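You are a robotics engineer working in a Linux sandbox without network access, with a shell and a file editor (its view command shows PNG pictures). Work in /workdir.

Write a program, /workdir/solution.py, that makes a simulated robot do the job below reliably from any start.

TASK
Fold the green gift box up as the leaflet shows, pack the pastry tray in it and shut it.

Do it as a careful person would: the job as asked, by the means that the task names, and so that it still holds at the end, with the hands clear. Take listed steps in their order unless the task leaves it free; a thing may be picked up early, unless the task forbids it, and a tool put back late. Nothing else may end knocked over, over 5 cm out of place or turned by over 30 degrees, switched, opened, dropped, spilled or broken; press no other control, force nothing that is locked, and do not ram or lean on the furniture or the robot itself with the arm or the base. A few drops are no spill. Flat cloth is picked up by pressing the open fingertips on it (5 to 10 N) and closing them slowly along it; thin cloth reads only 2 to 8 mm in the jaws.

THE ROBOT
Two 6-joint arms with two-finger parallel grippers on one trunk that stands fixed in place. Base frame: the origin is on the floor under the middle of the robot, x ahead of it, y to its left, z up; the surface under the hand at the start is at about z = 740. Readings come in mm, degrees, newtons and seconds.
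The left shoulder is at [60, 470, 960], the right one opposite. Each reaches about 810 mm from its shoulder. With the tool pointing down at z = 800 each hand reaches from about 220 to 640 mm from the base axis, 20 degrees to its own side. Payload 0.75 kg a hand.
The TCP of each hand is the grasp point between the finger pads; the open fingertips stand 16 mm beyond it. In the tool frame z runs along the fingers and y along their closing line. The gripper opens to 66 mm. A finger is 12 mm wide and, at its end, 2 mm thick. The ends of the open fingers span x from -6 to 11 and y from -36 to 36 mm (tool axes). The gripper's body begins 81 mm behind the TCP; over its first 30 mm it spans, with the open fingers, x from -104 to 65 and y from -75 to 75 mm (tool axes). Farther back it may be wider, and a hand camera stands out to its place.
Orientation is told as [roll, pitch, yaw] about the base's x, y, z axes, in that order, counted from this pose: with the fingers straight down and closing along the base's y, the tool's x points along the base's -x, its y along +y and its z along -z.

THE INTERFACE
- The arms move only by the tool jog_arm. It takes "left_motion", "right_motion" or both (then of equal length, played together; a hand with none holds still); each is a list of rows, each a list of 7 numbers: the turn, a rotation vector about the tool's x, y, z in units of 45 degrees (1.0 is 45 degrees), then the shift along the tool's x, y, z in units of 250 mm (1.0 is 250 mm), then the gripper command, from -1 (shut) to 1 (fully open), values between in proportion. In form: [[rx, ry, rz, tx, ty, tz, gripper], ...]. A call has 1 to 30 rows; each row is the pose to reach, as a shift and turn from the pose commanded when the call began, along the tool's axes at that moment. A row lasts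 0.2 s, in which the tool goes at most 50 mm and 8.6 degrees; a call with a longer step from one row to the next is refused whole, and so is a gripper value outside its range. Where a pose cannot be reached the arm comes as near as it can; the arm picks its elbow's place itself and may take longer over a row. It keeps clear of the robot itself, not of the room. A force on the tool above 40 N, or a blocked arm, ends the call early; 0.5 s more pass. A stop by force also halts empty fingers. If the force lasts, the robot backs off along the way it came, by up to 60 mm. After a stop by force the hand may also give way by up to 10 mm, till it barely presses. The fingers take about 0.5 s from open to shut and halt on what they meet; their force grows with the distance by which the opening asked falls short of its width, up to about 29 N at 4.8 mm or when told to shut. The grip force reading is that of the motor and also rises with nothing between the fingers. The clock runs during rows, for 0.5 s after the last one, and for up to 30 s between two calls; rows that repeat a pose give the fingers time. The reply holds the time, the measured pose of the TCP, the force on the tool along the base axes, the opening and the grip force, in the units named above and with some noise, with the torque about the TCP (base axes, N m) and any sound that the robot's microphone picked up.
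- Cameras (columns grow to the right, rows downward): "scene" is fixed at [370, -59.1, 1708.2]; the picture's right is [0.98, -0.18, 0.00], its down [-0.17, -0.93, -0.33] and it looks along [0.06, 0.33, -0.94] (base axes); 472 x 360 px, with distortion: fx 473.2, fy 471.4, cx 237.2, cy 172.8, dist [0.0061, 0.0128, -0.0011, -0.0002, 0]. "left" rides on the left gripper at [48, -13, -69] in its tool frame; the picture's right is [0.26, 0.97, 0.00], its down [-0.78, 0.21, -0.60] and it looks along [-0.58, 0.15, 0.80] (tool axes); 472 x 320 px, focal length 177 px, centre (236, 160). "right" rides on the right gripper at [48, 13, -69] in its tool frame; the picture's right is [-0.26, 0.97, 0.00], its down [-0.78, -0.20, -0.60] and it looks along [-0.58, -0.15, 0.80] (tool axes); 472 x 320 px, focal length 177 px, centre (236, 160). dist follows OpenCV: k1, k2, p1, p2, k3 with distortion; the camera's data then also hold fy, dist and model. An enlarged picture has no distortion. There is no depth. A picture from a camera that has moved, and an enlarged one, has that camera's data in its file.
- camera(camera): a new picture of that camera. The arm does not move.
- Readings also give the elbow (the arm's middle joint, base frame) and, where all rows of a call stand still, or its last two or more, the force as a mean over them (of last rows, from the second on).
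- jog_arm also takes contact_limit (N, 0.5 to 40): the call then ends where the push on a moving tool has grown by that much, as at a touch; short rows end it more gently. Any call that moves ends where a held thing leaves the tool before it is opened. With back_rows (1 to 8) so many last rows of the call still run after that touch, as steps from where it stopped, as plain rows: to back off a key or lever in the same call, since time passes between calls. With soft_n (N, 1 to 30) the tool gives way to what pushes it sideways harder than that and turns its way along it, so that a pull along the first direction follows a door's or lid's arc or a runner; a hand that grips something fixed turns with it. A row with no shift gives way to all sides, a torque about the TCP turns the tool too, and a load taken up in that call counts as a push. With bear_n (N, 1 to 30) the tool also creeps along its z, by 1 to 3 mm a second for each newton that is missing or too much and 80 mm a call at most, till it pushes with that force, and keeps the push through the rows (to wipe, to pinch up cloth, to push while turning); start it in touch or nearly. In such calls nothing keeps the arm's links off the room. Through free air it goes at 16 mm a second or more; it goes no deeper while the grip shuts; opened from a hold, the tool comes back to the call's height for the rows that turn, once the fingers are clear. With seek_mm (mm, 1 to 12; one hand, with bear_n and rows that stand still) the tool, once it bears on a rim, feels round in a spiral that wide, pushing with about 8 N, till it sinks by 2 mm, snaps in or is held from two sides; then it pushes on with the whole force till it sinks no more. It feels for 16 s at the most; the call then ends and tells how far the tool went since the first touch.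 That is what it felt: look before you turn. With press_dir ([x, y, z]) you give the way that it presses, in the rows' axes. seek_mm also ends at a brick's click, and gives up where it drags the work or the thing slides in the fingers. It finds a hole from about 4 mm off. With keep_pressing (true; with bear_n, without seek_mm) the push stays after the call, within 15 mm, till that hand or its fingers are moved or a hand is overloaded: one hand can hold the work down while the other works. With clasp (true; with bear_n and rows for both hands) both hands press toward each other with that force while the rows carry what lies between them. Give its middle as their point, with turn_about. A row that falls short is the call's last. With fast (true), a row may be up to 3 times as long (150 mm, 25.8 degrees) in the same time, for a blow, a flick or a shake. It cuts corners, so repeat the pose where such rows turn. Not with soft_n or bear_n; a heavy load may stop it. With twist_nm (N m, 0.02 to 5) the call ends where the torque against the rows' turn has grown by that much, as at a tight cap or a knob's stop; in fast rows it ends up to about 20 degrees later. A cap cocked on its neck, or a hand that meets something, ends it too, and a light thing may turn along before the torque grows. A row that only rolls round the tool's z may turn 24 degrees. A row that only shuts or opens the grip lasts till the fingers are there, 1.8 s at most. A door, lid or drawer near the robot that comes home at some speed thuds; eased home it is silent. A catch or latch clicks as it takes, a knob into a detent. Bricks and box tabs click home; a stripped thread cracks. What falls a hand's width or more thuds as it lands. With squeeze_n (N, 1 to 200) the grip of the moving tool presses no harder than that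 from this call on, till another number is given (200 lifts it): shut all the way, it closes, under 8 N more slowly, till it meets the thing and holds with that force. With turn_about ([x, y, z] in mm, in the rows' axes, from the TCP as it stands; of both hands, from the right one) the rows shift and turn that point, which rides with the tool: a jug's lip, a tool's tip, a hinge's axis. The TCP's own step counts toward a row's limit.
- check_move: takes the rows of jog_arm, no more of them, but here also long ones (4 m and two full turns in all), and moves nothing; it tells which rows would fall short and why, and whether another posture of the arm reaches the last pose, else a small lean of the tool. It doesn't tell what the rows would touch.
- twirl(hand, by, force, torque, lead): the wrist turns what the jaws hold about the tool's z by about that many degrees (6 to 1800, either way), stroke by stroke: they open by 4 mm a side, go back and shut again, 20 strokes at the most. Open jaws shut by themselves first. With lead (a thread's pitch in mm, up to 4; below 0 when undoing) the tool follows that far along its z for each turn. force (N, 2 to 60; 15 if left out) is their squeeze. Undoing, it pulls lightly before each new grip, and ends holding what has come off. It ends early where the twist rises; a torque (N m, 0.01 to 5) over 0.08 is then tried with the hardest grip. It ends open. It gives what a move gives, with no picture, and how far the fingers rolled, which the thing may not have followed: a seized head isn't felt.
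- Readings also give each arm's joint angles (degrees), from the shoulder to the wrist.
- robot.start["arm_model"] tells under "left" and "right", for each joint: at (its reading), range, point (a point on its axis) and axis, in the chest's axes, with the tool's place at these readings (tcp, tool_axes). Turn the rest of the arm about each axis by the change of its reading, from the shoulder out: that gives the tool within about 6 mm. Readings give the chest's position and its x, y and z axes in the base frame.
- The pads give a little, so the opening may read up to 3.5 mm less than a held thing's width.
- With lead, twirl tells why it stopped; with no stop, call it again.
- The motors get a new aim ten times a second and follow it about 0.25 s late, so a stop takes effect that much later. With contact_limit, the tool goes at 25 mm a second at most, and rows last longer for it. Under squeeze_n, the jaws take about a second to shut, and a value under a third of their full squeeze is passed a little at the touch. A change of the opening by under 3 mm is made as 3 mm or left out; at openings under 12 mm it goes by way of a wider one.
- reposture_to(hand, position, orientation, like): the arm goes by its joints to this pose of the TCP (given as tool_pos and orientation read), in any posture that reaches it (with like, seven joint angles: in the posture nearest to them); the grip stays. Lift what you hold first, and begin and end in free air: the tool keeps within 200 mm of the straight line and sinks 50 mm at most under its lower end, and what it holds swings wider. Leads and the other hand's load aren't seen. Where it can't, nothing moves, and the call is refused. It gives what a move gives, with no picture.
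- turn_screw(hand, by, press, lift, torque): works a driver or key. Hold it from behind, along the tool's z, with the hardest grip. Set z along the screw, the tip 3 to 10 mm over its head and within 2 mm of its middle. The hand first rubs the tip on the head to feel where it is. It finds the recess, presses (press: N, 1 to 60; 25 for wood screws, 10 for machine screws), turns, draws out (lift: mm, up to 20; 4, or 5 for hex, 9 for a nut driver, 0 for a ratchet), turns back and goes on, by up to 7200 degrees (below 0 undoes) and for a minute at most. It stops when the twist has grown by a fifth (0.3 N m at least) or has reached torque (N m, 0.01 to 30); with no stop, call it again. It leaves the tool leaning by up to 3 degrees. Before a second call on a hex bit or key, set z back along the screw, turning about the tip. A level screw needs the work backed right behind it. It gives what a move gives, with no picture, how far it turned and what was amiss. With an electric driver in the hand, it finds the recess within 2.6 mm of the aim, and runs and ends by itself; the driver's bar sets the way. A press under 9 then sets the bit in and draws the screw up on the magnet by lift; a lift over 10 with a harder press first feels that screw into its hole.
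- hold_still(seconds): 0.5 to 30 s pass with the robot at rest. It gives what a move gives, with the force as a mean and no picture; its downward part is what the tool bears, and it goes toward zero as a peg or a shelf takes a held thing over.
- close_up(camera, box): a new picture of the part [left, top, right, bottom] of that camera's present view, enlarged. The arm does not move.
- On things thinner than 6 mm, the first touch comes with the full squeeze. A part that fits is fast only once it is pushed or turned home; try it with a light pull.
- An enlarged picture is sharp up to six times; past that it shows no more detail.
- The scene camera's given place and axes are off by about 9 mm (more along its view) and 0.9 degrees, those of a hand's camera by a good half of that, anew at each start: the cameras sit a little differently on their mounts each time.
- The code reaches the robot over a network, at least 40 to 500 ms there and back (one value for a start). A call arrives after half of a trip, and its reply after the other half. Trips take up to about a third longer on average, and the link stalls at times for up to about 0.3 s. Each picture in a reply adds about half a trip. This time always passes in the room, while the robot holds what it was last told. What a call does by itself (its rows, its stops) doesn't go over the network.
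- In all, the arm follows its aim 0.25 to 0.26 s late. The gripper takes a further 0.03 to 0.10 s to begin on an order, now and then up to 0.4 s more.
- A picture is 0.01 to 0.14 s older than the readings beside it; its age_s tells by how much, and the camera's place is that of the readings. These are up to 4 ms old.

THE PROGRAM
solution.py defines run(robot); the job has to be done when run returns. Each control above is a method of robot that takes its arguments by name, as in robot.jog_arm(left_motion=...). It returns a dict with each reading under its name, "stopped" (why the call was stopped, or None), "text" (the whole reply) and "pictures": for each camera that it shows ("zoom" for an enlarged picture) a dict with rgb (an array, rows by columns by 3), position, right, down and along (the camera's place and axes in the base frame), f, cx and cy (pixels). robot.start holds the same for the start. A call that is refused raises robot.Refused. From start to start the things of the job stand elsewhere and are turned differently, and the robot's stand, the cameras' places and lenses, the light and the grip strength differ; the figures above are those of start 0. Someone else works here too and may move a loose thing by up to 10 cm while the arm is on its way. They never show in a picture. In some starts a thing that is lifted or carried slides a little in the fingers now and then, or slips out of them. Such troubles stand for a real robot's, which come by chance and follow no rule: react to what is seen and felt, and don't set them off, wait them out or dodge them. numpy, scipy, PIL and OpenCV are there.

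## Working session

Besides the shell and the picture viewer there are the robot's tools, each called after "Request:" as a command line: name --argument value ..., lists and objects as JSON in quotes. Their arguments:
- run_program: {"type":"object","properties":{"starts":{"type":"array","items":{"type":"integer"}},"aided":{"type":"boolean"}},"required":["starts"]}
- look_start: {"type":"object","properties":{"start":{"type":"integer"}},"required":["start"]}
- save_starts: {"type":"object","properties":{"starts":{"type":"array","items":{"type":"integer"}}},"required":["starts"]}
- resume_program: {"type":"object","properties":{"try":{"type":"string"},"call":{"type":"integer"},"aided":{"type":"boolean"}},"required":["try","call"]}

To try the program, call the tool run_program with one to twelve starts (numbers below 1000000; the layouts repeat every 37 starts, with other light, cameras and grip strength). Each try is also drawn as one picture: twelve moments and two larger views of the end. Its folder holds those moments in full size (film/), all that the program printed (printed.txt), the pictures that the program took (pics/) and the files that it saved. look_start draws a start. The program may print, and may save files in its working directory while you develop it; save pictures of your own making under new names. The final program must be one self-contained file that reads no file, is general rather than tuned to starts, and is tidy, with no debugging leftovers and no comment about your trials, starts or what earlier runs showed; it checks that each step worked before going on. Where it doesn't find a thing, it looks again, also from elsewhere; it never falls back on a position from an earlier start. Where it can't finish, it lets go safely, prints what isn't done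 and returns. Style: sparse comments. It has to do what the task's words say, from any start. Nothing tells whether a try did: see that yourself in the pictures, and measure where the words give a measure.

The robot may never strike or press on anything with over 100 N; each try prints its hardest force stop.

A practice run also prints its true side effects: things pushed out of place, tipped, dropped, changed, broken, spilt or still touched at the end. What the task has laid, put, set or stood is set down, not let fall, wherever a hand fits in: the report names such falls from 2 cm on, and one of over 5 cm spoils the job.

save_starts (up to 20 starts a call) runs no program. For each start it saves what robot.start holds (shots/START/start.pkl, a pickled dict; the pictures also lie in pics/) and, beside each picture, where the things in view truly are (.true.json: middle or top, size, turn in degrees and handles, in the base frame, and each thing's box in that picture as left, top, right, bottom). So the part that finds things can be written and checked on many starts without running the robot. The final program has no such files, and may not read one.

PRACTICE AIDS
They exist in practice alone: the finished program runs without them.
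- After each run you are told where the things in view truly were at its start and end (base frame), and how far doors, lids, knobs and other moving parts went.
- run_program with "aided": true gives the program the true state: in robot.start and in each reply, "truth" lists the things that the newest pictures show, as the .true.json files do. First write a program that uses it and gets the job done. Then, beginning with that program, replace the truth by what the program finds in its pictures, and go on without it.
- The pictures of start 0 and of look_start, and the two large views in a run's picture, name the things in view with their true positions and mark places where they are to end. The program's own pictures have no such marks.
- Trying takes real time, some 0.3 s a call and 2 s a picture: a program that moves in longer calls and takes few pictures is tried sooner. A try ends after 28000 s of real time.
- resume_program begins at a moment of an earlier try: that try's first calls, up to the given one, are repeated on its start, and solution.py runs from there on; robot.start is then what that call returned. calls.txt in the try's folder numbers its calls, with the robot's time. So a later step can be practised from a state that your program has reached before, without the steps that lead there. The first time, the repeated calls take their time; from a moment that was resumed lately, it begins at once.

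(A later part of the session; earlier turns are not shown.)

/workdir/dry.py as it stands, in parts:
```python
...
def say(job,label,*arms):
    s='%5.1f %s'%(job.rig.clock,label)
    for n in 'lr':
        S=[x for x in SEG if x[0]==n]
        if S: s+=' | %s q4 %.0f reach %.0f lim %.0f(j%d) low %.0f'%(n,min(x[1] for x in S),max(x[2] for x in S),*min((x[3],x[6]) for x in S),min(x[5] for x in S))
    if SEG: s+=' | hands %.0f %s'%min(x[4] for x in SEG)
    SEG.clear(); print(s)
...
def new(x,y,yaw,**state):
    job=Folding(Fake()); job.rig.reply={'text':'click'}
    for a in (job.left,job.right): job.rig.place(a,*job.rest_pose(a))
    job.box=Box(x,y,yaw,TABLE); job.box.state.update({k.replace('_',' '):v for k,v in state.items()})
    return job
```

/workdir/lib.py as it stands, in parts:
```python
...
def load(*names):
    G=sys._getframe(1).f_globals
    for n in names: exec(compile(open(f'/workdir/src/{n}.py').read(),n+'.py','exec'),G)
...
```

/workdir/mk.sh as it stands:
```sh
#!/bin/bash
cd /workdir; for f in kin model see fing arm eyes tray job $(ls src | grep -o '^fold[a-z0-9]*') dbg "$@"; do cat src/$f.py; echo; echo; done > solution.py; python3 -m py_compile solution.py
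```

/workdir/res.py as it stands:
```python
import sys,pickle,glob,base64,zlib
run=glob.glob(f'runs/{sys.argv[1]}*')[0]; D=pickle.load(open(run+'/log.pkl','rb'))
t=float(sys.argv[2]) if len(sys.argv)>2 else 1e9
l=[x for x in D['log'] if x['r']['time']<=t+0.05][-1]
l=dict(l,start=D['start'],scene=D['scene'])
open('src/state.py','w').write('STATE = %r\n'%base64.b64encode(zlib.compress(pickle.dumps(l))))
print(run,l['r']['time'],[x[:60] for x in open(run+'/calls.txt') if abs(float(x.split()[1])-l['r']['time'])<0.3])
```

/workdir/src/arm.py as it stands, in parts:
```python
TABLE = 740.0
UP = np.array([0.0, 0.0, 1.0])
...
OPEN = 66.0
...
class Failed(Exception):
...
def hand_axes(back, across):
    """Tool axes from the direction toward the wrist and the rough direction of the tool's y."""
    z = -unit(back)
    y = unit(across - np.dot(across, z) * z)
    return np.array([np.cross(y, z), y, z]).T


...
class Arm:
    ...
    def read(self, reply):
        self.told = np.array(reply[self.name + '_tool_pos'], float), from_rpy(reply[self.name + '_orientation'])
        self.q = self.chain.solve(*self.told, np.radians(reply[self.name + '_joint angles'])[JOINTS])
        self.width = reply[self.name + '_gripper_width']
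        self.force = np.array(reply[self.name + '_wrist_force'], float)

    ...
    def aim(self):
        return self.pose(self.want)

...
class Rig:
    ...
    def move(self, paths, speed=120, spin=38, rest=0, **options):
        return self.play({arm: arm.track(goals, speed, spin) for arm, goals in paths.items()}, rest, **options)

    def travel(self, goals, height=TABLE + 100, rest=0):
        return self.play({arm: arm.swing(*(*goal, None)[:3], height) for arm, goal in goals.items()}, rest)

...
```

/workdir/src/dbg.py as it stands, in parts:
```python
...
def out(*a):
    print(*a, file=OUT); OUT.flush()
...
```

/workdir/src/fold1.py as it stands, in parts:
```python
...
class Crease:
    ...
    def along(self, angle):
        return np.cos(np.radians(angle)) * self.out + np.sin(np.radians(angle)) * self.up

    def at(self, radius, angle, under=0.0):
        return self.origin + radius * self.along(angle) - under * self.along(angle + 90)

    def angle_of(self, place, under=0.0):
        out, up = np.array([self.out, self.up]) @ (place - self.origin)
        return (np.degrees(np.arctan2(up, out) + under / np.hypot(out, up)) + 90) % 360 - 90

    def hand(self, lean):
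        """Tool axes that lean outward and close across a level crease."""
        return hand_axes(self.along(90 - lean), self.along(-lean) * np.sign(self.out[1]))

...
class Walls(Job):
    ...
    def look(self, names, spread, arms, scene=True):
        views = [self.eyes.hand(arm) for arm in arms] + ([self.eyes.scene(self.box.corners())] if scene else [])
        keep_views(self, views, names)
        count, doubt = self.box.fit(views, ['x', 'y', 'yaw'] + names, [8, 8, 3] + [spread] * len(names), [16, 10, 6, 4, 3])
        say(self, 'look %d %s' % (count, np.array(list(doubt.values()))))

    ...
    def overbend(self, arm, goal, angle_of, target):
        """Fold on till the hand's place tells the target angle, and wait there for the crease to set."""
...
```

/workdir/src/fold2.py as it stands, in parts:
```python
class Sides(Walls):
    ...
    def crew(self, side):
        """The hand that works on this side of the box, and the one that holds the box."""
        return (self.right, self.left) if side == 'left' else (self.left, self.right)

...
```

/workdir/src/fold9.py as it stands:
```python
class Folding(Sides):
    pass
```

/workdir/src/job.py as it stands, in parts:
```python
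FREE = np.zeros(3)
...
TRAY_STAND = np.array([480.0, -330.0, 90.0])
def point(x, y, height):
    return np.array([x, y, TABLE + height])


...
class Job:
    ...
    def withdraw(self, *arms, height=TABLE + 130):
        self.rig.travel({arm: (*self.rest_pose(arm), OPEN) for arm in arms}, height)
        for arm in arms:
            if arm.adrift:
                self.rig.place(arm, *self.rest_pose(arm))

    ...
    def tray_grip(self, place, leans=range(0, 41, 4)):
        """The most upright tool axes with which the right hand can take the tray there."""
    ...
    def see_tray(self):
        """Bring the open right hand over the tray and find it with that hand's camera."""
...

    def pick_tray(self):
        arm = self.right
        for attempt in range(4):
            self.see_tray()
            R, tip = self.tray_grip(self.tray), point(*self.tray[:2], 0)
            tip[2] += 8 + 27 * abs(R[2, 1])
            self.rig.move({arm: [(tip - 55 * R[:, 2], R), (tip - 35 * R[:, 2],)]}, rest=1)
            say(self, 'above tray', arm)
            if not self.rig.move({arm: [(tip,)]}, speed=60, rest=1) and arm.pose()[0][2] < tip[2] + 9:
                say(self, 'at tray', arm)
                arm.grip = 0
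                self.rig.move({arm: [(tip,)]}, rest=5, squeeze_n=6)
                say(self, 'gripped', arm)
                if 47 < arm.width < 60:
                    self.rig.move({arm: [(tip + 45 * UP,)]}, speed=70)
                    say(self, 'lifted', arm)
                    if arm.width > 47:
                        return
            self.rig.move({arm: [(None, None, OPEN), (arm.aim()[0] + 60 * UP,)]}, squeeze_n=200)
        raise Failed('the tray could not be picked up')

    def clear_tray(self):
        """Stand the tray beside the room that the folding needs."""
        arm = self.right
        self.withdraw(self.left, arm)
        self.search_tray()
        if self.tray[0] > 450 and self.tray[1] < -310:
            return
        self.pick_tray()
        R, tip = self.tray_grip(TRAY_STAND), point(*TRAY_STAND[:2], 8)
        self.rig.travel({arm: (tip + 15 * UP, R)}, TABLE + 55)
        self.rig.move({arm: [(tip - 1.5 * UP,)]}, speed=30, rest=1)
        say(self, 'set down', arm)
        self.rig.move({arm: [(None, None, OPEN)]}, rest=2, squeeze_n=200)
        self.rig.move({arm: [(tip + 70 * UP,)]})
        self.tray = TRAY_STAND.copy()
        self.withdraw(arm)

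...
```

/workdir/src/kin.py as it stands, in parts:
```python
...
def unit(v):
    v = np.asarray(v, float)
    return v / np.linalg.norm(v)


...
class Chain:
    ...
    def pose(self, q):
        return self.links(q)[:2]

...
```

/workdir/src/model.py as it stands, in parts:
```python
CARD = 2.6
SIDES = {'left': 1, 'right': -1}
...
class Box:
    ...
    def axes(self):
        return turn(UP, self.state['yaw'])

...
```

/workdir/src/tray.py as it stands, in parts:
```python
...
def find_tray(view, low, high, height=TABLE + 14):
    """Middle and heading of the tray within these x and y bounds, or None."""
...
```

```bash
cd /workdir && cat dry.py d1.py mont.py; ls runs | tail -5; ls runs/043_start3 runs/043_start3/pics | head -60
```

```text
"""Offline dry run: posture quality and hand clearances along the planned tracks."""
import pickle, numpy as np, subprocess, sys
from scipy.spatial import ConvexHull
src=''.join(open(f'src/{n}.py').read()+'\n\n' for n in 'kin model see fing arm eyes tray job'.split())
import glob
src+=''.join(open(f).read()+'\n\n' for f in sorted(glob.glob('src/fold*.py')))
G={}
exec(compile(src,'prog','exec'),G)
globals().update({k:v for k,v in G.items() if not k.startswith('__')})
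np.set_printoptions(precision=1,suppress=True,linewidth=200)
def boxpts(x,y,z): return np.array([[a,b,c] for a in x for b in y for c in z],float)
FING=np.vstack([boxpts((-2.5,8.5),(0,2),(16.4,)),boxpts((-30,34),(4,26),(-50,)),boxpts((-25,25),(7,27),(-81,))])
RIGID=[boxpts((-35,35),(-75,75),(-81,-105)),boxpts((-104,-45),(-25,25),(-100,-145)),boxpts((30,65),(-35,35),(-60,-110)),boxpts((-45,45),(-42,42),(-105,-220))]
def surf(P,n=7):
    H=ConvexHull(P); w=np.array([[i,j,n-i-j] for i in range(n+1) for j in range(n+1-i)])/n
    return np.unique(np.vstack([w@P[s] for s in H.simplices]).round(2),axis=0), H.equations
FS=[surf(FING),surf(FING*[1,-1,1])]; RS=[surf(P) for P in RIGID]
def parts(tip,R,w):
    o=tip-R@TIP; out=[]
    for (P,E),s in zip(FS+RS,[1,-1,0,0,0,0]):
        t=o+R[:,1]*s*w/2; out.append((P@R.T+t,E,R,t))
    return out
NAMES=['f+','f-','rail','cam','side','wrist']
def dist(part,pts):
    _,E,R,t=part
    return (((pts-t)@R)@E[:,:3].T+E[:,3]).max(1).min()
def hands(a,b):
    return min((max(dist(p,q[0]),dist(q,p[0])),NAMES[i]+'/'+NAMES[j]) for i,p in enumerate(a) for j,q in enumerate(b))
import cv2
def panel_points(box,step=4):
    out={}
    for name,(R,t) in box.frames().items():
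        o=PANELS[name][3]; lo,hi=o.min(0),o.max(0)
        g=np.array([[u,v,0] for u in np.arange(lo[0],hi[0],step) for v in np.arange(lo[1],hi[1],step) if cv2.pointPolygonTest(o[:,:2].astype(np.float32),(float(u),float(v)),False)>=0]+list(RIM[OWNER==list(PANELS).index(name)]))
        out[name]=g@R.T+t
    return out
def to_box(a,box,skip=()):
    P=panel_points(box); r=[]
    for n,p in P.items():
        if n in skip: continue
        d,k=min((dist(q,p)-1.3,NAMES[i]) for i,q in enumerate(a)); r.append((round(d),n,k))
    return [x for x in sorted(r)[:4] if x[0]<15]
class Fake:
    class Refused(Exception): pass
    def __init__(s,n=3): s.start=pickle.load(open(f'shots/{n}/start.pkl','rb'))
    def hold_still(s,seconds): return None
SEG=[]
def play(self,tracks,rest=0,**o):
    n=max(2,int(max(t[-1,0] for t in tracks.values())/0.2)); self.clock+=n*0.2+0.2*rest+0.65
    for k in np.linspace(0,1,n):
        for arm,t in tracks.items():
            row=np.array([np.interp(k*t[-1,0],t[:,0],c) for c in t.T]); arm.q=arm.want=row[1:7]; arm.grip=arm.width=row[7]; arm.push=row[8:]
        ps={a:parts(*a.pose(),a.width) for a in self.arms.values()}
        d=hands(*ps.values())
        for arm in tracks:
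            tip,R=arm.pose(); lim=np.degrees(np.minimum(arm.q-arm.chain.range[:,0],arm.chain.range[:,1]-arm.q))
            SEG.append((arm.name[0],np.degrees(arm.q[4]),np.linalg.norm(tip-216*R[:,2]-arm.shoulder),lim.min(),d,min(p[0][:,2].min() for p in ps[arm][2:])-TABLE,int(lim.argmin())))
def place(self,arm,tip,R): arm.q=arm.want=arm.posture(tip,R); arm.adrift=False
def say(job,label,*arms):
    s='%5.1f %s'%(job.rig.clock,label)
    for n in 'lr':
        S=[x for x in SEG if x[0]==n]
        if S: s+=' | %s q4 %.0f reach %.0f lim %.0f(j%d) low %.0f'%(n,min(x[1] for x in S),max(x[2] for x in S),*min((x[3],x[6]) for x in S),min(x[5] for x in S))
    if SEG: s+=' | hands %.0f %s'%min(x[4] for x in SEG)
    SEG.clear(); print(s)
Rig.play=play; Rig.place=place; Rig.take=lambda self,r:{'text':''}; Rig.clock=0
G['say']=say; G['out']=print; G['TRACE']=lambda r:None
Walls.look=lambda *a,**k:None
def new(x,y,yaw,**state):
    job=Folding(Fake()); job.rig.reply={'text':'click'}
    for a in (job.left,job.right): job.rig.place(a,*job.rest_pose(a))
    job.box=Box(x,y,yaw,TABLE); job.box.state.update({k.replace('_',' '):v for k,v in state.items()})
    return job
from dry import *
for place in [(385,0,180),(365,-15,186)]:
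    job=new(*place,front=88,back=84,lid=-38,left_front_ear=-23,right_front_ear=-23,left_back_ear=-33,right_back_ear=-33)
    job.fold_ears('right'); job.unhold(job.right); job.fold_ears('left'); job.roll_side('left')
import sys,glob,cv2,numpy as np,os
# usage: mont.py run cols scale [file prefixes...]
run=sorted(glob.glob(f'runs/{sys.argv[1]}*'))[-1] if sys.argv[1]!='last' else sorted(glob.glob('runs/*'))[-1]
cols=int(sys.argv[2]);sc=float(sys.argv[3])
fs=[]
for p in sys.argv[4:] or ['pics/*']:
    fs+=[f for f in sorted(glob.glob(run+'/'+(p if '/' in p else 'pics/'+p)+'*')) if f.endswith('png') and (not os.path.basename(f).startswith('000_') or '000' in p)]
ims=[]
for f in fs:
    im=cv2.imread(f); im=(255*(im/255.)**0.7).astype(np.uint8)
    k=min(472/im.shape[1],360/im.shape[0])*sc
    im=cv2.resize(im,None,fx=k,fy=k,interpolation=cv2.INTER_CUBIC if k>1 else cv2.INTER_AREA)
    t=np.zeros((int(360*sc)+2,int(472*sc)+2,3),np.uint8);t[:im.shape[0],:im.shape[1]]=im
    cv2.putText(t,os.path.basename(f)[:-4],(3,14),0,0.5,(0,255,255),1);ims.append(t)
while len(ims)%cols: ims.append(ims[0]*0)
cv2.imwrite('v/a.png',np.vstack([np.hstack(ims[i:i+cols]) for i in range(0,len(ims),cols)]))
039_start3
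040_start3
041_start3
042_start3
043_start3
runs/043_start3:
calls.txt
film
film.png
log.pkl
log.txt
pics
printed.txt
solution.py
views.pkl

runs/043_start3/pics:
187_zoom.json
187_zoom.png
201_right.json
201_right.png
202_zoom.json
202_zoom.png
219_right.json
219_right.png
220_left.json
220_left.png
221_zoom.json
221_zoom.png
226_right.json
226_right.png
227_left.json
227_left.png
228_zoom.json
228_zoom.png
238_left.json
238_left.png
239_zoom.json
239_zoom.png
256_left.json
256_left.png
257_right.json
257_right.png
258_zoom.json
258_zoom.png
263_left.json
263_left.png
264_right.json
264_right.png
265_zoom.json
265_zoom.png
```

```bash
cd /workdir && ls runs/043_start3/film; tail -5 runs/043_start3/calls.txt | cut -c1-150; python3 res.py 043; ./lg 1 40; python3 mont.py 043 3 1 263 264 265; python3 -c "
import json,glob
d=json.load(open(sorted(glob.glob('shots/3/pics/*scene*.true.json'))[0]))
for t in (d if isinstance(d,list) else d.get('things',d)): print(str(t)[:330])
"
```

```text
00_240s.png
01_253s.png
02_253s.png
03_267s.png
04_281s.png
05_281s.png
06_298s.png
07_298s.png
08_315s.png
09_333s.png
10_333s.png
11_343s.png
214 339.5 s jog_arm
215 342.5 s jog_arm
216 342.6 s camera
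217 342.6 s camera
218 342.7 s close_up
runs/043_start3 342.5 ['215 342.5 s jog_arm\n', '216 342.6 s camera\n', '217 342.6 s camera\n', '218 342.7 s close_up\n']
== runs/043_start3
245.9 squared r[-30.5 69.9 49.6] e[-3.5 -2.1 4.6] F[6 4 11] w0 | 387,5 y180 RFe=80 RBe=87 LFe=88 LBe=87 F=81 B=83
253.0 bearing r[-18.5 169.6 5.3] e[-0.5 -0.7 -0.8] F[6 15 4] w66 | 387,6 y180 RFe=80 RBe=87 LFe=86 LBe=87 F=82 B=83 lid=-39
255.9 pried r[-21.6 147.7 49.2] e[-3.6 1.7 -1.6] F[-1 7 -2] w66 | 387,8 y181 Lt=18 Li=33 RFe=80 RBe=87 LFe=86 LBe=87 F=82 B=83
259.0 look 289 [0.2 0.3 0.1 0.4] | 387,8 y181 Lt=3 Li=11 RFe=80 RBe=87 LFe=86 LBe=87 F=82 B=83 lid=-39 | est 382.6,4.5 y181.0 F=83 B=80 lid=-39 tuck=3 LFe=85 LBe=85 Li=7 RFe=85 RBe=85
261.0 under r[-3.8 200.1 2.1] e[-3.8 4.9 0.3] F[6 7 5] w0 | 387,8 y181 Lt=3 Li=11 RFe=80 RBe=87 LFe=86 LBe=87 F=82 B=83 lid=-39
262.8 roll (30, 35, 33, 52, 25) r[-4.6 169.1 52.1] e[-4.6 4.6 0.3] F[0 4 -5] w25 | 387,8 y181 Lt=20 Li=34 Lo=18 RFe=80 RBe=87 LFe=86 LBe=87 F=82 B=83
264.5 roll (65, 70, 35, 55, 58) r[-4.4 104.8 60.5] e[-4.4 0.5 2.3] F[5 5 4] w58 | 387,8 y181 Lt=14 Li=23 Lo=79 RFe=80 RBe=87 LFe=87 LBe=87 F=82 B=83
265.7 roll (80, 90, 35, 52, 58) r[-4.7 79.7 48.5] e[-4.7 2.2 2.9] F[6 8 5] w58 | 387,8 y181 Lt=32 Li=33 Lo=92 RFe=80 RBe=87 LFe=103 LBe=104 F=82 B=82
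267.0 roll (90, 110, 37) r[-5.1 68.4 39.3] e[-5.1 -0.1 5.1] F[6 6 5] w51 | 387,8 y181 Lt=68 Li=30 Lo=91 RFe=80 RBe=87 LFe=97 LBe=98 F=82 B=82
267.9 roll (90, 130, 42) r[-6.6 69.8 31.5] e[-6.6 0.5 7.6] F[5 7 6] w43 | 387,8 y181 Lt=81 Li=38 Lo=91 RFe=80 RBe=87 LFe=93 LBe=92 F=82 B=82
268.9 roll (90, 148, 47) r[-7.8 73.3 22.2] e[-7.8 0.7 8. ] F[5 8 6] w34 | 387,8 y181 Lt=84 Li=59 Lo=91 RFe=80 RBe=87 LFe=93 LBe=92 F=82 B=83
272.6 near r[-4.7 74.2 18.2] e[-4.7 -2.7 6.5] F[4 6 4] w24 | 385,12 y181 Lt=90 Li=69 Lo=89 RFe=80 RBe=87 LFe=89 LBe=89 F=83 B=83
274.5 pinched r[-3.1 78.9 20.5] e[-3.1 -5.9 8.2] F[3 5 7] w9 | 383,14 y181 Lt=70 Ro=1 Li=110 Lo=90 RFe=80 RBe=87 LFe=90 LBe=90 F=83 B=83
275.7 light r[-6.1 77.3 25.8] e[-2.9 -1.6 5.4] F[7 10 3] w9 | box 385,15,744 y181 t2 Lt=71 Ro=2 Li=109 Lo=90 RFe=80 RBe=87 LFe=90 LBe=90 F=83 B=83
278.3 borne r[-5.6 77.1 20.1] e[-2.4 -1.7 -0.4] F[1 3 20] w9 | 385,16 y181 Lt=75 Ro=1 Li=106 Lo=90 RFe=80 RBe=87 LFe=90 LBe=90 F=83 B=83
281.0 opened r[-6.6 77.2 19. ] e[-1. 0. -1.] F[5 6 0] w66 | 385,16 y181 Lt=76 Ro=1 Li=103 Lo=90 RFe=80 RBe=87 LFe=89 LBe=89 F=83 B=83
282.8 look 318 [0.3 0.2 0.1 0.5 0.6 0.8 0.4 7.9] | 385,16 y181 Lt=76 Ro=1 Li=103 Lo=90 RFe=80 RBe=87 LFe=89 LBe=89 F=83 | est 381.8,13.2 y181.2 F=84 B=82 lid=-38 tuck=3 LFe=90 LBe=90 Lo=88 Li=90 RFe=85 RBe=85
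 !! ['heard: click']
287.1 pressed r[-0.1 84.8 56.6] e[-0.1 0.3 -0.4] F[-5 -5 19] w0 | box 385,16,743 y181 t1 Lt=95 Ro=1 Li=84 Lo=90 RFe=80 RBe=87 LFe=89 LBe=89 F=88 B=88
292.1 look 348 [0.4 0.2 0.1 0.5 0.7 0.9 0.4 8. ] | 385,15 y181 Lt=95 Ro=1 Li=84 Lo=90 RFe=80 RBe=87 LFe=89 LBe=89 tuck=2 | est 380.5,11.6 y180.8 F=89 B=88 lid=-39 tuck=3 LFe=90 LBe=90 Lo=88 Li=90 RFe=85 RBe=85
297.8 holding r[-9.4 28. 2.2] e[2.6 0. -1. ] F[-3 -2 13] w0 | 385,15 y181 Lt=95 Ro=1 Li=84 Lo=90 RFe=80 RBe=87 LFe=89 LBe=89 F=88 B=88 lid=-40
303.3 bearing l[-17.4 -169.2 5.8] e[0.6 1.1 -0.4] F[5 -13 2] w66 | 385,14 y181 Lt=95 Ro=1 Li=84 Lo=90 RFe=80 RBe=87 LFe=89 LBe=89 F=88 B=88 lid=-40
306.1 pried l[-18.7 -145. 48.8] e[-0.7 0.7 -1.7] F[0 -5 -3] w66 | 385,12 y180 Lt=95 Rt=17 Ri=39 Li=84 Lo=90 RFe=80 RBe=87 LFe=89 LBe=89 F=88 B=88
309.2 look 265 [0.2 0.2 0.1 0.3] | 385,12 y181 Lt=95 Rt=3 Ri=16 Li=84 Lo=90 RFe=80 RBe=87 LFe=89 LBe=89 F=88 B=88 lid=-40 | est 380.9,9.3 y180.6 F=89 B=88 lid=-39 tuck=3 LFe=90 LBe=90 Lo=88 Li=90 RFe=85 RBe=85 Ri=10
311.2 under l[-1.9 -195.9 2.9] e[-1.9 -0.7 1.1] F[5 -3 5] w0 | 385,12 y181 Lt=95 Rt=3 Ri=16 Li=84 Lo=90 RFe=80 RBe=87 LFe=89 LBe=89 F=88 B=88 lid=-40
313.0 roll (30, 35, 33, 52, 25) l[-1.4 -168.5 51. ] e[-1.4 -4. -0.8] F[3 -5 -6] w24 | 385,12 y181 Lt=95 Rt=16 Ri=36 Ro=19 Li=84 Lo=90 RFe=80 RBe=87 LFe=89 LBe=89 F=88 B=88
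314.8 roll (65, 70, 35, 55, 58) l[-3.4 -106.2 60.4] e[-3.4 -2. 2.2] F[6 -5 4] w58 | 385,12 y181 Lt=95 Rt=11 Ri=26 Ro=79 Li=84 Lo=90 RFe=88 RBe=88 LFe=89 LBe=89 F=88 B=88
315.9 roll (80, 90, 35, 52, 58) l[-3.8 -80.5 48.7] e[-3.8 -3. 3.1] F[7 -7 5] w58 | 385,12 y181 Lt=95 Rt=32 Ri=38 Ro=90 Li=84 Lo=90 RFe=90 RBe=90 LFe=89 LBe=89 F=88 B=88
317.1 roll (90, 110, 37) l[-2.7 -68.3 38.1] e[-2.7 0.2 4. ] F[3 -6 2] w51 | 385,12 y181 Lt=95 Rt=67 Ri=35 Ro=90 Li=84 Lo=90 RFe=90 RBe=90 LFe=89 LBe=89 F=88 B=88
318.3 roll (90, 130, 42) l[-3.8 -69.1 28.1] e[-3.8 0.1 4.3] F[5 -5 5] w46 | 385,12 y181 Lt=95 Rt=88 Ri=33 Ro=90 Li=84 Lo=90 RFe=90 RBe=90 LFe=89 LBe=89 F=88 B=88
319.8 roll (90, 148, 47) l[-3. -72.1 19.8] e[-3. 0.4 5.6] F[6 -9 5] w35 | 385,12 y181 Lt=95 Rt=99 Ri=42 Ro=90 Li=84 Lo=90 RFe=90 RBe=90 LFe=89 LBe=89 F=88 B=88
322.9 near l[-2.1 -73.3 17.4] e[-2.1 3.5 5.8] F[5 -7 4] w26 | 385,9 y181 Lt=95 Rt=99 Ri=57 Ro=90 Li=84 Lo=90 RFe=90 RBe=90 LFe=89 LBe=89 F=88 B=88
324.7 pinched l[-1.7 -75.2 23. ] e[-1.7 9.6 10.7] F[5 -6 6] w22 | box 385,9,743 y181 t1 Lt=95 Rt=98 Ri=63 Ro=89 Li=84 Lo=90 RFe=89 RBe=89 LFe=89 LBe=89 F=89 B=88
325.8 light l[-3.7 -75. 27.2] e[-2. 0.2 4.2] F[7 -11 3] w23 | box 386,9,745 y180 t2 Lt=95 Rt=97 Ri=63 Ro=89 Li=84 Lo=90 RFe=89 RBe=89 LFe=89 LBe=89 F=89 B=88
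328.4 borne l[-3.1 -74.6 20.9] e[-1.3 0.6 -2.1] F[-1 -1 19] w24 | 386,8 y181 Lt=95 Rt=94 Ri=66 Ro=90 Li=84 Lo=90 RFe=90 RBe=90 LFe=89 LBe=89 F=89 B=88
331.2 opened l[-4.1 -75.7 18.2] e[-1. -1.1 -2.7] F[0 0 -1] w66 | 386,4 y181 Lt=94 Rt=79 Ri=100 Ro=90 Li=85 Lo=90 RFe=89 RBe=89 LFe=89 LBe=89 F=89 B=88
332.9 look 308 [1. 0.2 0.1 1.1 1.1 1.1 0.3 7.9] | 386,4 y181 Lt=94 Rt=79 Ri=100 Ro=90 Li=85 Lo=90 RFe=89 RBe=89 LFe=89 LBe=89 F=89 | est 382.3,-0.1 y180.6 F=90 B=87 lid=-38 tuck=3 LFe=90 LBe=90 Lo=88 Li=90 RFe=90 RBe=90 Ro=89 Ri=9
 !! ['heard: click']
337.3 pressed l[0.1 -84.4 57.3] e[0.1 0.1 0.3] F[0 -2 19] w0 | 386,4 y181 Lt=94 Rt=95 Ri=84 Ro=90 Li=85 Lo=90 RFe=89 RBe=89 LFe=89 LBe=89 F=89
342.5 look 257 [0.8 0.2 0.1 0.9 0.9 1. 0.4 8. ] | 385,5 y181 Lt=94 Rt=95 Ri=84 Ro=90 Li=85 Lo=90 RFe=89 RBe=89 LFe=89 LBe=89 tuck=2 | est 380.6,2.0 y180.9 F=90 B=89 lid=-40 tuck=3 LFe=90 LBe=90 Lo=88 Li=90 RFe=90 RBe=90 Ro=89 Ri=9
{'name': 'green gift box', 'centre': [316.0, 35.0, 741.0], 'size': [176.0, 103.0, 3.0], 'yaw': -95.0, 'tilt': 0, 'foot_top_z': [740.0, 743.0], 'box': [189, 166, 264, 214]}
{'name': 'pastry tray', 'centre': [406.0, -260.0, 754.0], 'size': [130.0, 55.0, 28.0], 'yaw': -105.0, 'tilt': 0, 'foot_top_z': [740.0, 768.0], 'box': [319, 136, 376, 171]}
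{'name': 'green gift box inside', 'top': [320.0, 35.0, 743.0], 'size': [132.0, 76.0], 'yaw': -95.0}
{'name': 'green gift box left outer wall', 'centre': [326.0, 151.0, 741.0], 'moves': 'turns', 'axis': [1.0, -0.09, 0.0], 'pivot': [324.0, 123.0, 741.0], 'now': -0.0, 'shut_open': [90.0, 0.0], 'box': [165, 163, 192, 207]}
{'name': 'green gift box left back ear', 'centre': [403.0, 136.0, 741.0], 'handles': [[400.0, 153.0, 741.0]], 'moves': 'turns', 'axis': [1.0, -0.09, 0.0], 'pivot': [403.0, 113.0, 741.0], 'now': 0.0, 'shut_open': [90.0, 0.0], 'box': [176, 150, 197, 165]}
{'name': 'green gift box left wall top', 'centre': [329.0, 182.0, 741.0], 'moves': 'turns', 'axis': [1.0, -0.09, 0.0], 'pivot': [328.0, 178.0, 741.0], 'now': -0.0, 'shut_open': [90.0, 0.0], 'box': [163, 165, 171, 204]}
{'name': 'green gift box back wall', 'centre': [395.0, 29.0, 741.0], 'moves': 'turns', 'axis': [-0.09, -1.0, 0.0], 'pivot': [367.0, 31.0, 741.0], 'now': -0.0, 'shut_open': [90.0, 0.0], 'box': [195, 147, 265, 172]}
{'name': 'green gift box left front ear', 'centre': [248.0, 149.0, 741.0], 'handles': [[253.0, 166.0, 741.0]], 'moves': 'turns', 'axis': [1.0, -0.09, 0.0], 'pivot': [244.0, 127.0, 741.0], 'now': -0.0, 'shut_open': [90.0, 0.0], 'box': [169, 207, 190, 229]}
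{'name': 'green gift box left inner wall', 'centre': [331.0, 212.0, 741.0], 'handles': [[333.0, 231.0, 741.0]], 'moves': 'turns', 'axis': [1.0, -0.09, 0.0], 'pivot': [329.0, 185.0, 741.0], 'now': -0.0, 'shut_open': [90.0, 0.0], 'box': [142, 164, 169, 204]}
{'name': 'green gift box front wall', 'centre': [238.0, 42.0, 741.0], 'moves': 'turns', 'axis': [0.09, 1.0, 0.0], 'pivot': [265.0, 40.0, 741.0], 'now': 0.0, 'shut_open': [90.0, 0.0], 'box': [187, 207, 260, 236]}
{'name': 'green gift box left lid wing', 'centre': [481.0, 118.0, 741.0], 'handles': [[493.0, 135.0, 741.0]], 'moves': 'turns', 'axis': [1.0, -0.09, 0.0], 'pivot': [477.0, 99.0, 741.0], 'now': 0.0, 'shut_open': [90.0, 0.0], 'box': [191, 110, 204, 142]}
{'name': 'green gift box lid', 'centre': [472.0, 22.0, 741.0], 'moves': 'turns', 'axis': [-0.09, -1.0, 0.0], 'pivot': [422.0, 26.0, 741.0], 'now': -0.0, 'shut_open': [90.0, 0.0], 'box': [201, 108, 265, 150]}
{'name': 'green gift box right outer wall', 'centre': [306.0, -80.0, 741.0], 'moves': 'turns', 'axis': [-1.0, 0.09, 0.0], 'pivot': [308.0, -53.0, 741.0], 'now': -0.0, 'shut_open': [90.0, 0.0], 'box': [261, 172, 287, 217]}
{'name': 'green gift box right back ear', 'centre': [384.0, -78.0, 741.0], 'handles': [[379.0, -95.0, 741.0]], 'moves': 'turns', 'axis': [-1.0, 0.09, 0.0], 'pivot': [388.0, -56.0, 741.0], 'now': 0.0, 'shut_open': [90.0, 0.0], 'box': [263, 152, 284, 173]}
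{'name': 'green gift box right front ear', 'centre': [230.0, -65.0, 741.0], 'handles': [[232.0, -82.0, 741.0]], 'moves': 'turns', 'axis': [-1.0, 0.09, 0.0], 'pivot': [229.0, -42.0, 741.0], 'now': -0.0, 'shut_open': [90.0, 0.0], 'box': [258, 215, 280, 236]}
{'name': 'green gift box right wall top', 'centre': [303.0, -111.0, 741.0], 'moves': 'turns', 'axis': [-1.0, 0.09, 0.0], 'pivot': [304.0, -107.0, 741.0], 'now': -0.0, 'shut_open': [90.0, 0.0], 'box': [285, 175, 290, 215]}
```

View /workdir/v/a.png

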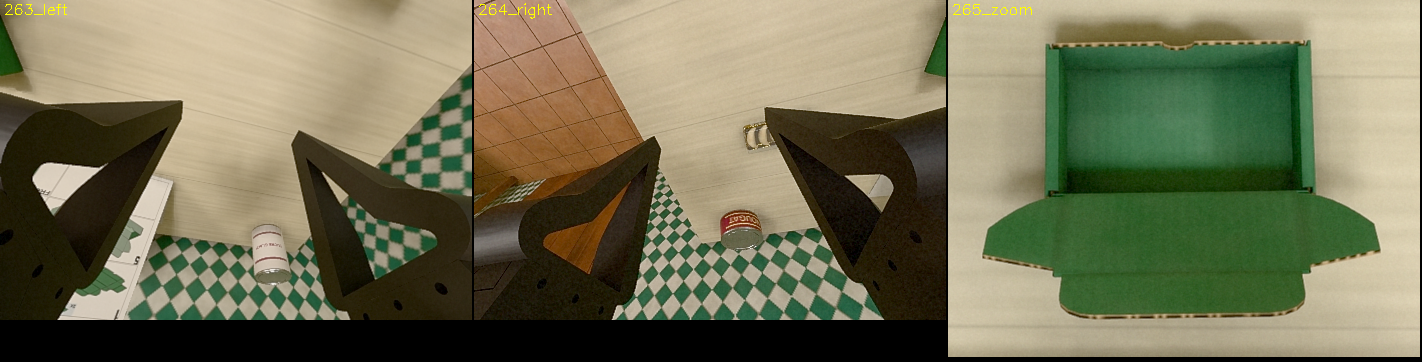

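```bash
cd /workdir && python3 - <<'E'
import re
s=open('src/job.py').read()
a=s.index("    def pick_tray(self):"); b=s.index("    def clear_tray(self):")
s=s[:a]+'''    def pick_tray(self):
        """Lift the tray with the right hand, and tell how high over its foot the fingertips hold it."""
        arm = self.right
        for attempt in range(4):
            self.see_tray()
            R = self.tray_grip(self.tray)
            tip = point(*self.tray[:2], max(15, 8 + 27 * abs(R[2, 1])))
            self.rig.move({arm: [(tip - 55 * R[:, 2], R), (tip - 30 * R[:, 2],)]}, rest=1)
            self.rig.move({arm: [(tip,)]}, speed=60, rest=1)
            say(self, 'at tray', arm)
            if arm.pose()[0][2] < tip[2] + 7:
                arm.grip = 0
                self.rig.move({arm: [(tip,)]}, rest=5, squeeze_n=6)
                say(self, 'gripped', arm)
                height = arm.pose()[0][2] - TABLE
                if 47 < arm.width < 60:
                    self.rig.carrying = True
                    self.rig.move({arm: [(tip + 45 * UP,)]}, speed=70)
                    say(self, 'lifted', arm)
                    if arm.width > 47:
                        return height
            self.rig.carrying = False
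            self.rig.move({arm: [(None, None, OPEN), (arm.aim()[0] + 60 * UP,)]}, squeeze_n=200)
        raise Failed('the tray could not be picked up')

    def put_tray(self, tip, opening):
        arm = self.right
        self.rig.move({arm: [(tip - 1.5 * UP,)]}, speed=40, rest=2)
        say(self, 'set down', arm)
        self.rig.carrying = False
        self.rig.move({arm: [(None, None, opening)]}, rest=2, squeeze_n=200)
        self.rig.move({arm: [(tip + 70 * UP,)]}, speed=80)
        say(self, 'let go', arm)

'''+s[b:]
a=s.index("        self.pick_tray()\n"); b=s.index("        self.tray = TRAY_STAND.copy()")
s=s[:a]+'''        tip = point(*TRAY_STAND[:2], self.pick_tray())
        self.rig.travel({arm: (tip + 15 * UP, self.tray_grip(TRAY_STAND))}, TABLE + 60)
        self.put_tray(tip, OPEN)
'''+s[b:]
open('src/job.py','w').write(s)
E
cat > src/fold3.py <<'E'
class Lid(Sides):
    def pack_tray(self):
        arm = self.right
        height = self.pick_tray()
        tip = self.box.at(2, 0, height + CARD)
        R = hand_axes(UP, self.box.axes()[:, 0] * np.sign(self.box.axes()[:, 0] @ arm.aim()[1][:, 1]))
        self.rig.travel({arm: (tip + 72 * UP, R)}, tip[2] + 85, rest=2)
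        say(self, 'over box', arm)
        out('tray in hand', find_tray(self.eyes.hand(arm), tip[:2] - 20, tip[:2] + 20, arm.pose()[0][2] - height + 14))
        self.look(['lid'], 4, [arm])
        tip = self.box.at(2, 0, height + CARD)
        self.rig.move({arm: [(tip + 60 * UP,), (tip + 15 * UP,)]}, speed=60)
        say(self, 'lowered', arm)
        self.put_tray(tip, 63)
        out('tray in box', find_tray(self.eyes.hand(arm), tip[:2] - 20, tip[:2] + 20, TABLE + CARD + 14))
        self.withdraw(arm)
        self.look(['lid', 'tuck'], 4, [])

    def lid_goal(self, side, angle, out=0):
        """Pinching the lid through the tuck, away from this side's wing."""
        lid, away = self.crease('lid', -25 * SIDES[side]), -SIDES[side] * self.box.axes()[:, 1]
        back = unit(lid.along(angle) + 0.6 * away)
        R = hand_axes(back, lid.along(angle + 90))
        return lid.at(86, angle) + out * back, R * ([1, 1, 1] if R[:, 0] @ away > 0 else [-1, -1, 1])

    def wing_goal(self, side, angle):
        crease, (u, v, _) = self.crease(side + ' wing', 165), self.box.axes().T
        R = hand_axes(UP + SIDES[side] * v + np.interp(angle, [0, 130], [0.5, -0.15]) * u, Y)
        push = crease.along(angle + 90)
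        return crease.at(36, angle, CARD / 2 + 5.1 * abs(R[:, 0] @ push) + 2 * abs(R[:, 1] @ push)), R, 0, 1.5 * push * (angle > 0)

    def fold_wing(self, side):
        worker, holder = self.crew(side)
        rest, name = self.box.state['lid'], side + ' wing'
        self.rig.travel({holder: (*self.lid_goal(side, rest, 85), 50)}, TABLE + 200)
        self.rig.move({holder: [self.lid_goal(side, rest)]}, speed=80, rest=1)
        say(self, 'at lid', holder)
        self.rig.move({holder: [(None, None, 0), (None, None, None, None, 0.4), self.lid_goal(side, (rest - 15) / 2), self.lid_goal(side, -15)]}, speed=60, rest=1)
        self.box.state['lid'] = -15
        say(self, 'lid held', holder)
        tip, R = self.wing_goal(side, -25)[:2]
        outward = SIDES[side] * self.box.axes()[:, 1]
        self.rig.travel({worker: (tip + 45 * outward + 15 * UP, R, 0)}, TABLE + 130, rest=1)
        self.look(['lid', name], 5, [worker])
        self.rig.move({worker: [self.wing_goal(side, -25)]}, speed=80)
        for part in ([0, 20, 40, 60], [80, 100, 120, 140]):
            self.rig.move({worker: [self.wing_goal(side, a) for a in part]}, speed=60)
            say(self, 'swept', worker, holder)
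        crease = self.crease(name, 165)
        self.overbend(worker, lambda a: self.wing_goal(side, a), lambda: crease.angle_of(worker.pose()[0], 5), 156)
        tip, R = self.wing_goal(side, 60)[:2]
        self.rig.move({worker: [self.wing_goal(side, a) for a in (130, 110, 90)] + [(tip, R, 0, FREE), (tip + 45 * outward + 20 * UP,)]}, speed=80)
        self.box.state[name] = 90
        say(self, 'left', worker)
        self.look(['lid', name], 8, [worker, holder])
        self.rig.move({holder: [self.lid_goal(side, -27), (None, None, 50), self.lid_goal(side, -27, 85)]}, speed=80)
        self.box.state['lid'] = -27
        self.withdraw(worker, holder, height=TABLE + 200)
        self.look(['lid', 'tuck', name], 8, [])
E
echo "class Folding(Lid):
    pass" > src/fold9.py
cat > d3.py <<'E'
from dry import *
ST=dict(front=90,back=89,lid=-39,left_front_ear=90,right_front_ear=90,left_back_ear=90,right_back_ear=90,left_outer=90,right_outer=90,left_top=90,right_top=90)
if __name__=='__main__':
  for place in [(381,2,181)]:
    job=new(*place,**ST)
    job.fold_wing('left'); job.fold_wing('right')
E
python3 d3.py
```

```text
  5.5 at lid | l q4 24 reach 354 lim 50(j2) low 125 | hands 346 cam/rail
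  7.8 lid held | l q4 15 reach 397 lim 52(j1) low 125 | hands 346 cam/rail
 13.5 swept | r q4 17 reach 354 lim 27(j3) low 110 | hands 113 cam/rail
 14.9 swept | r q4 27 reach 409 lim 45(j1) low 130 | hands 67 f+/f-
 16.6 over 156 155 | r q4 41 reach 409 lim 45(j1) low 128 | hands 61 f+/f-
 16.6 held 155
 18.4 left | r q4 28 reach 407 lim 45(j1) low 128 | hands 61 f+/f-
 29.2 at lid | l q4 15 reach 397 lim 51(j4) low 146 | r q4 13 reach 370 lim 51(j2) low 146 | hands 120 cam/rail
 31.3 lid held | r q4 13 reach 399 lim 53(j1) low 146 | hands 348 rail/cam
 37.1 swept | l q4 16 reach 354 lim 17(j3) low 109 | hands 112 rail/cam
 38.5 swept | l q4 25 reach 401 lim 46(j1) low 131 | hands 67 f+/f+
 40.2 over 156 155 | l q4 39 reach 401 lim 46(j1) low 129 | hands 61 f+/f+
 40.2 held 155
 42.0 left | l q4 26 reach 400 lim 46(j1) low 129 | hands 61 f+/f+
```

```bash
cd /workdir && sed -i 's/back = unit(lid.along(angle) + 0.6 \* away)/back = unit(lid.along(angle) + 0.3 * away)/' src/fold3.py && python3 d3.py && cat > src/e.py <<'E'
def script(job):
    job.pack_tray()
    job.fold_wing('left')
    job.fold_wing('right')
E
./mk.sh state e
```

```text
  5.1 at lid | l q4 39 reach 398 lim 48(j1) low 138 | hands 309 cam/rail
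  7.3 lid held | l q4 36 reach 442 lim 48(j1) low 138 | hands 309 cam/rail
 13.1 swept | r q4 17 reach 354 lim 27(j3) low 110 | hands 78 cam/rail
 14.6 swept | r q4 27 reach 409 lim 45(j1) low 130 | hands 43 cam/rail
 16.2 over 156 155 | r q4 41 reach 409 lim 45(j1) low 128 | hands 39 cam/rail
 16.2 held 155
 18.1 left | r q4 28 reach 407 lim 45(j1) low 128 | hands 39 cam/rail
 28.5 at lid | l q4 36 reach 442 lim 49(j1) low 165 | r q4 32 reach 415 lim 50(j1) low 151 | hands 96 cam/rail
 30.5 lid held | r q4 35 reach 443 lim 49(j1) low 165 | hands 310 rail/cam
 36.3 swept | l q4 16 reach 354 lim 17(j3) low 109 | hands 76 rail/cam
 37.7 swept | l q4 25 reach 401 lim 46(j1) low 131 | hands 41 rail/cam
 39.4 over 156 155 | l q4 39 reach 401 lim 46(j1) low 129 | hands 39 rail/cam
 39.4 held 155
 41.2 left | l q4 26 reach 400 lim 46(j1) low 129 | hands 39 rail/cam
```

```bash
cd /workdir && sed -i 's/back = unit(lid.along(angle) + 0.3 \* away)/back = unit(lid.along(angle) + 0.4 * away)/; s/R = hand_axes(UP + SIDES\[side\] \* v + np.interp(angle, \[0, 130\], \[0.5, -0.15\]) \* u, Y)/R = hand_axes(UP + SIDES[side] * v + np.interp(angle, [0, 130], [0.3, -0.15]) * u, Y)/' src/fold3.py && python3 d3.py && ./mk.sh state e
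```

```text
  5.3 at lid | l q4 33 reach 380 lim 50(j1) low 134 | hands 322 cam/rail
  7.6 lid held | l q4 29 reach 425 lim 50(j1) low 134 | hands 322 cam/rail
 12.7 swept | r q4 21 reach 354 lim 38(j2) low 115 | hands 86 cam/rail
 14.2 swept | r q4 33 reach 409 lim 45(j1) low 130 | hands 53 cam/rail
 15.8 over 156 155 | r q4 41 reach 409 lim 45(j1) low 128 | hands 51 cam/rail
 15.8 held 155
 17.7 left | r q4 33 reach 407 lim 45(j1) low 128 | hands 51 cam/rail
 28.3 at lid | l q4 28 reach 425 lim 51(j1) low 158 | r q4 27 reach 398 lim 51(j4) low 154 | hands 100 cam/rail
 30.3 lid held | r q4 27 reach 427 lim 51(j1) low 158 | hands 323 rail/cam
 35.5 swept | l q4 19 reach 354 lim 37(j2) low 115 | hands 90 rail/cam
 36.9 swept | l q4 31 reach 401 lim 46(j1) low 131 | hands 53 rail/cam
 38.6 over 156 155 | l q4 39 reach 401 lim 46(j1) low 129 | hands 51 rail/cam
 38.6 held 155
 40.4 left | l q4 31 reach 400 lim 46(j1) low 129 | hands 51 rail/cam
```

Request:
resume_program --try "043_start3" --call 215 --aided true

```text
start 3: the program ran to its end; ended at 432 s after 55 calls; force stops 0; side effects: none; picture: runs/044_start3/film.png
truly, at the start (base frame, mm): green gift box middle [316.0, 35.0, 741.0], turned -95.0 degrees; pastry tray middle [406.0, -260.0, 754.0], turned -105.0 degrees; green gift box inside top [320.0, 35.0, 743.0], turned -95.0 degrees; green gift box left outer wall middle [326.0, 151.0, 741.0], turned to -0.0 degrees (shut 90.0, open 0.0); green gift box left back ear middle [403.0, 136.0, 741.0], turned to 0.0 degrees (shut 90.0, open 0.0); green gift box left wall top middle [329.0, 182.0, 741.0], turned to -0.0 degrees (shut 90.0, open 0.0); green gift box back wall middle [395.0, 29.0, 741.0], turned to -0.0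 degrees (shut 90.0, open 0.0); green gift box left front ear middle [248.0, 149.0, 741.0], turned to -0.0 degrees (shut 90.0, open 0.0); green gift box left inner wall middle [331.0, 212.0, 741.0], turned to -0.0 degrees (shut 90.0, open 0.0); green gift box front wall middle [238.0, 42.0, 741.0], turned to 0.0 degrees (shut 90.0, open 0.0); green gift box left lid wing middle [481.0, 118.0, 741.0], turned to 0.0 degrees (shut 90.0, open 0.0); green gift box lid middle [472.0, 22.0, 741.0], turned to -0.0 degrees (shut 90.0, open 0.0); green gift box right outer wall middle [306.0, -80.0, 741.0], turned to -0.0 degrees (shut 90.0, open 0.0); green gift box right back ear middle [384.0, -78.0, 741.0], turned to 0.0 degrees (shut 90.0, open 0.0); green gift box right front ear middle [230.0, -65.0, 741.0], turned to -0.0 degrees (shut 90.0, open 0.0); green gift box right wall top middle [303.0, -111.0, 741.0], turned to -0.0 degrees (shut 90.0, open 0.0)
truly, at the end (base frame, mm): green gift box middle [397.0, 6.0, 741.0], turned 91.0 degrees; pastry tray middle [395.0, 9.0, 757.0], turned -89.0 degrees; green gift box inside top [393.0, 6.0, 743.0], turned 91.0 degrees; green gift box right lid wing middle [335.0, 79.0, 850.0], turned to 99.0 degrees (shut 90.0, open 0.0); green gift box left lid wing middle [338.0, -69.0, 850.0], turned to 100.1 degrees (shut 90.0, open 0.0); green gift box right wall top middle [396.0, 91.0, 796.0], turned to 94.8 degrees (shut 90.0, open 0.0); green gift box left wall top middle [399.0, -79.0, 796.0], turned to 94.4 degrees (shut 90.0, open 0.0); green gift box right outer wall middle [396.0, 95.0, 769.0], turned to 89.5 degrees (shut 90.0, open 0.0); green gift box left outer wall middle [399.0, -82.0, 769.0], turned to 89.5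 degrees (shut 90.0, open 0.0); green gift box right inner wall middle [396.0, 87.0, 769.0], turned to 84.4 degrees (shut 90.0, open 0.0); green gift box left inner wall middle [399.0, -75.0, 769.0], turned to 84.9 degrees (shut 90.0, open 0.0); green gift box tuck flap middle [282.0, 4.0, 902.0], turned to 2.3 degrees (shut 90.0, open 0.0)
truly, parts that move: green gift box left outer wall turns from 90 (shut) to 0 (open) degrees: -0 at the start, -0 to 91.9 on the way, 89.5 at the end; green gift box left back ear turns from 90 (shut) to 0 (open) degrees: 0 at the start, 0 to 103.8 on the way, 89.4 at the end; green gift box left wall top turns from 90 (shut) to 0 (open) degrees: -0 at the start, -0.1 to 94.9 on the way, 94.4 at the end; green gift box back wall turns from 90 (shut) to 0 (open) degrees: -0 at the start, -0 to 90.6 on the way, 90.6 at the end; green gift box left front ear turns from 90 (shut) to 0 (open) degrees: -0 at the start, -0 to 102.7 on the way, 89.4 at the end; green gift box left inner wall turns from 90 (shut) to 0 (open) degrees: -0 at the start, -0.1 to 110.4 on the way, 84.9 at the end; green gift box front wall turns from 90 (shut) to 0 (open) degrees: 0 at the start, 0 to 89.5 on the way, 89.5 at the end; green gift box left lid wing turns from 90 (shut) to 0 (open) degrees: 0 at the start, 0 to 171.1 on the way, 100.1 at the end
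```

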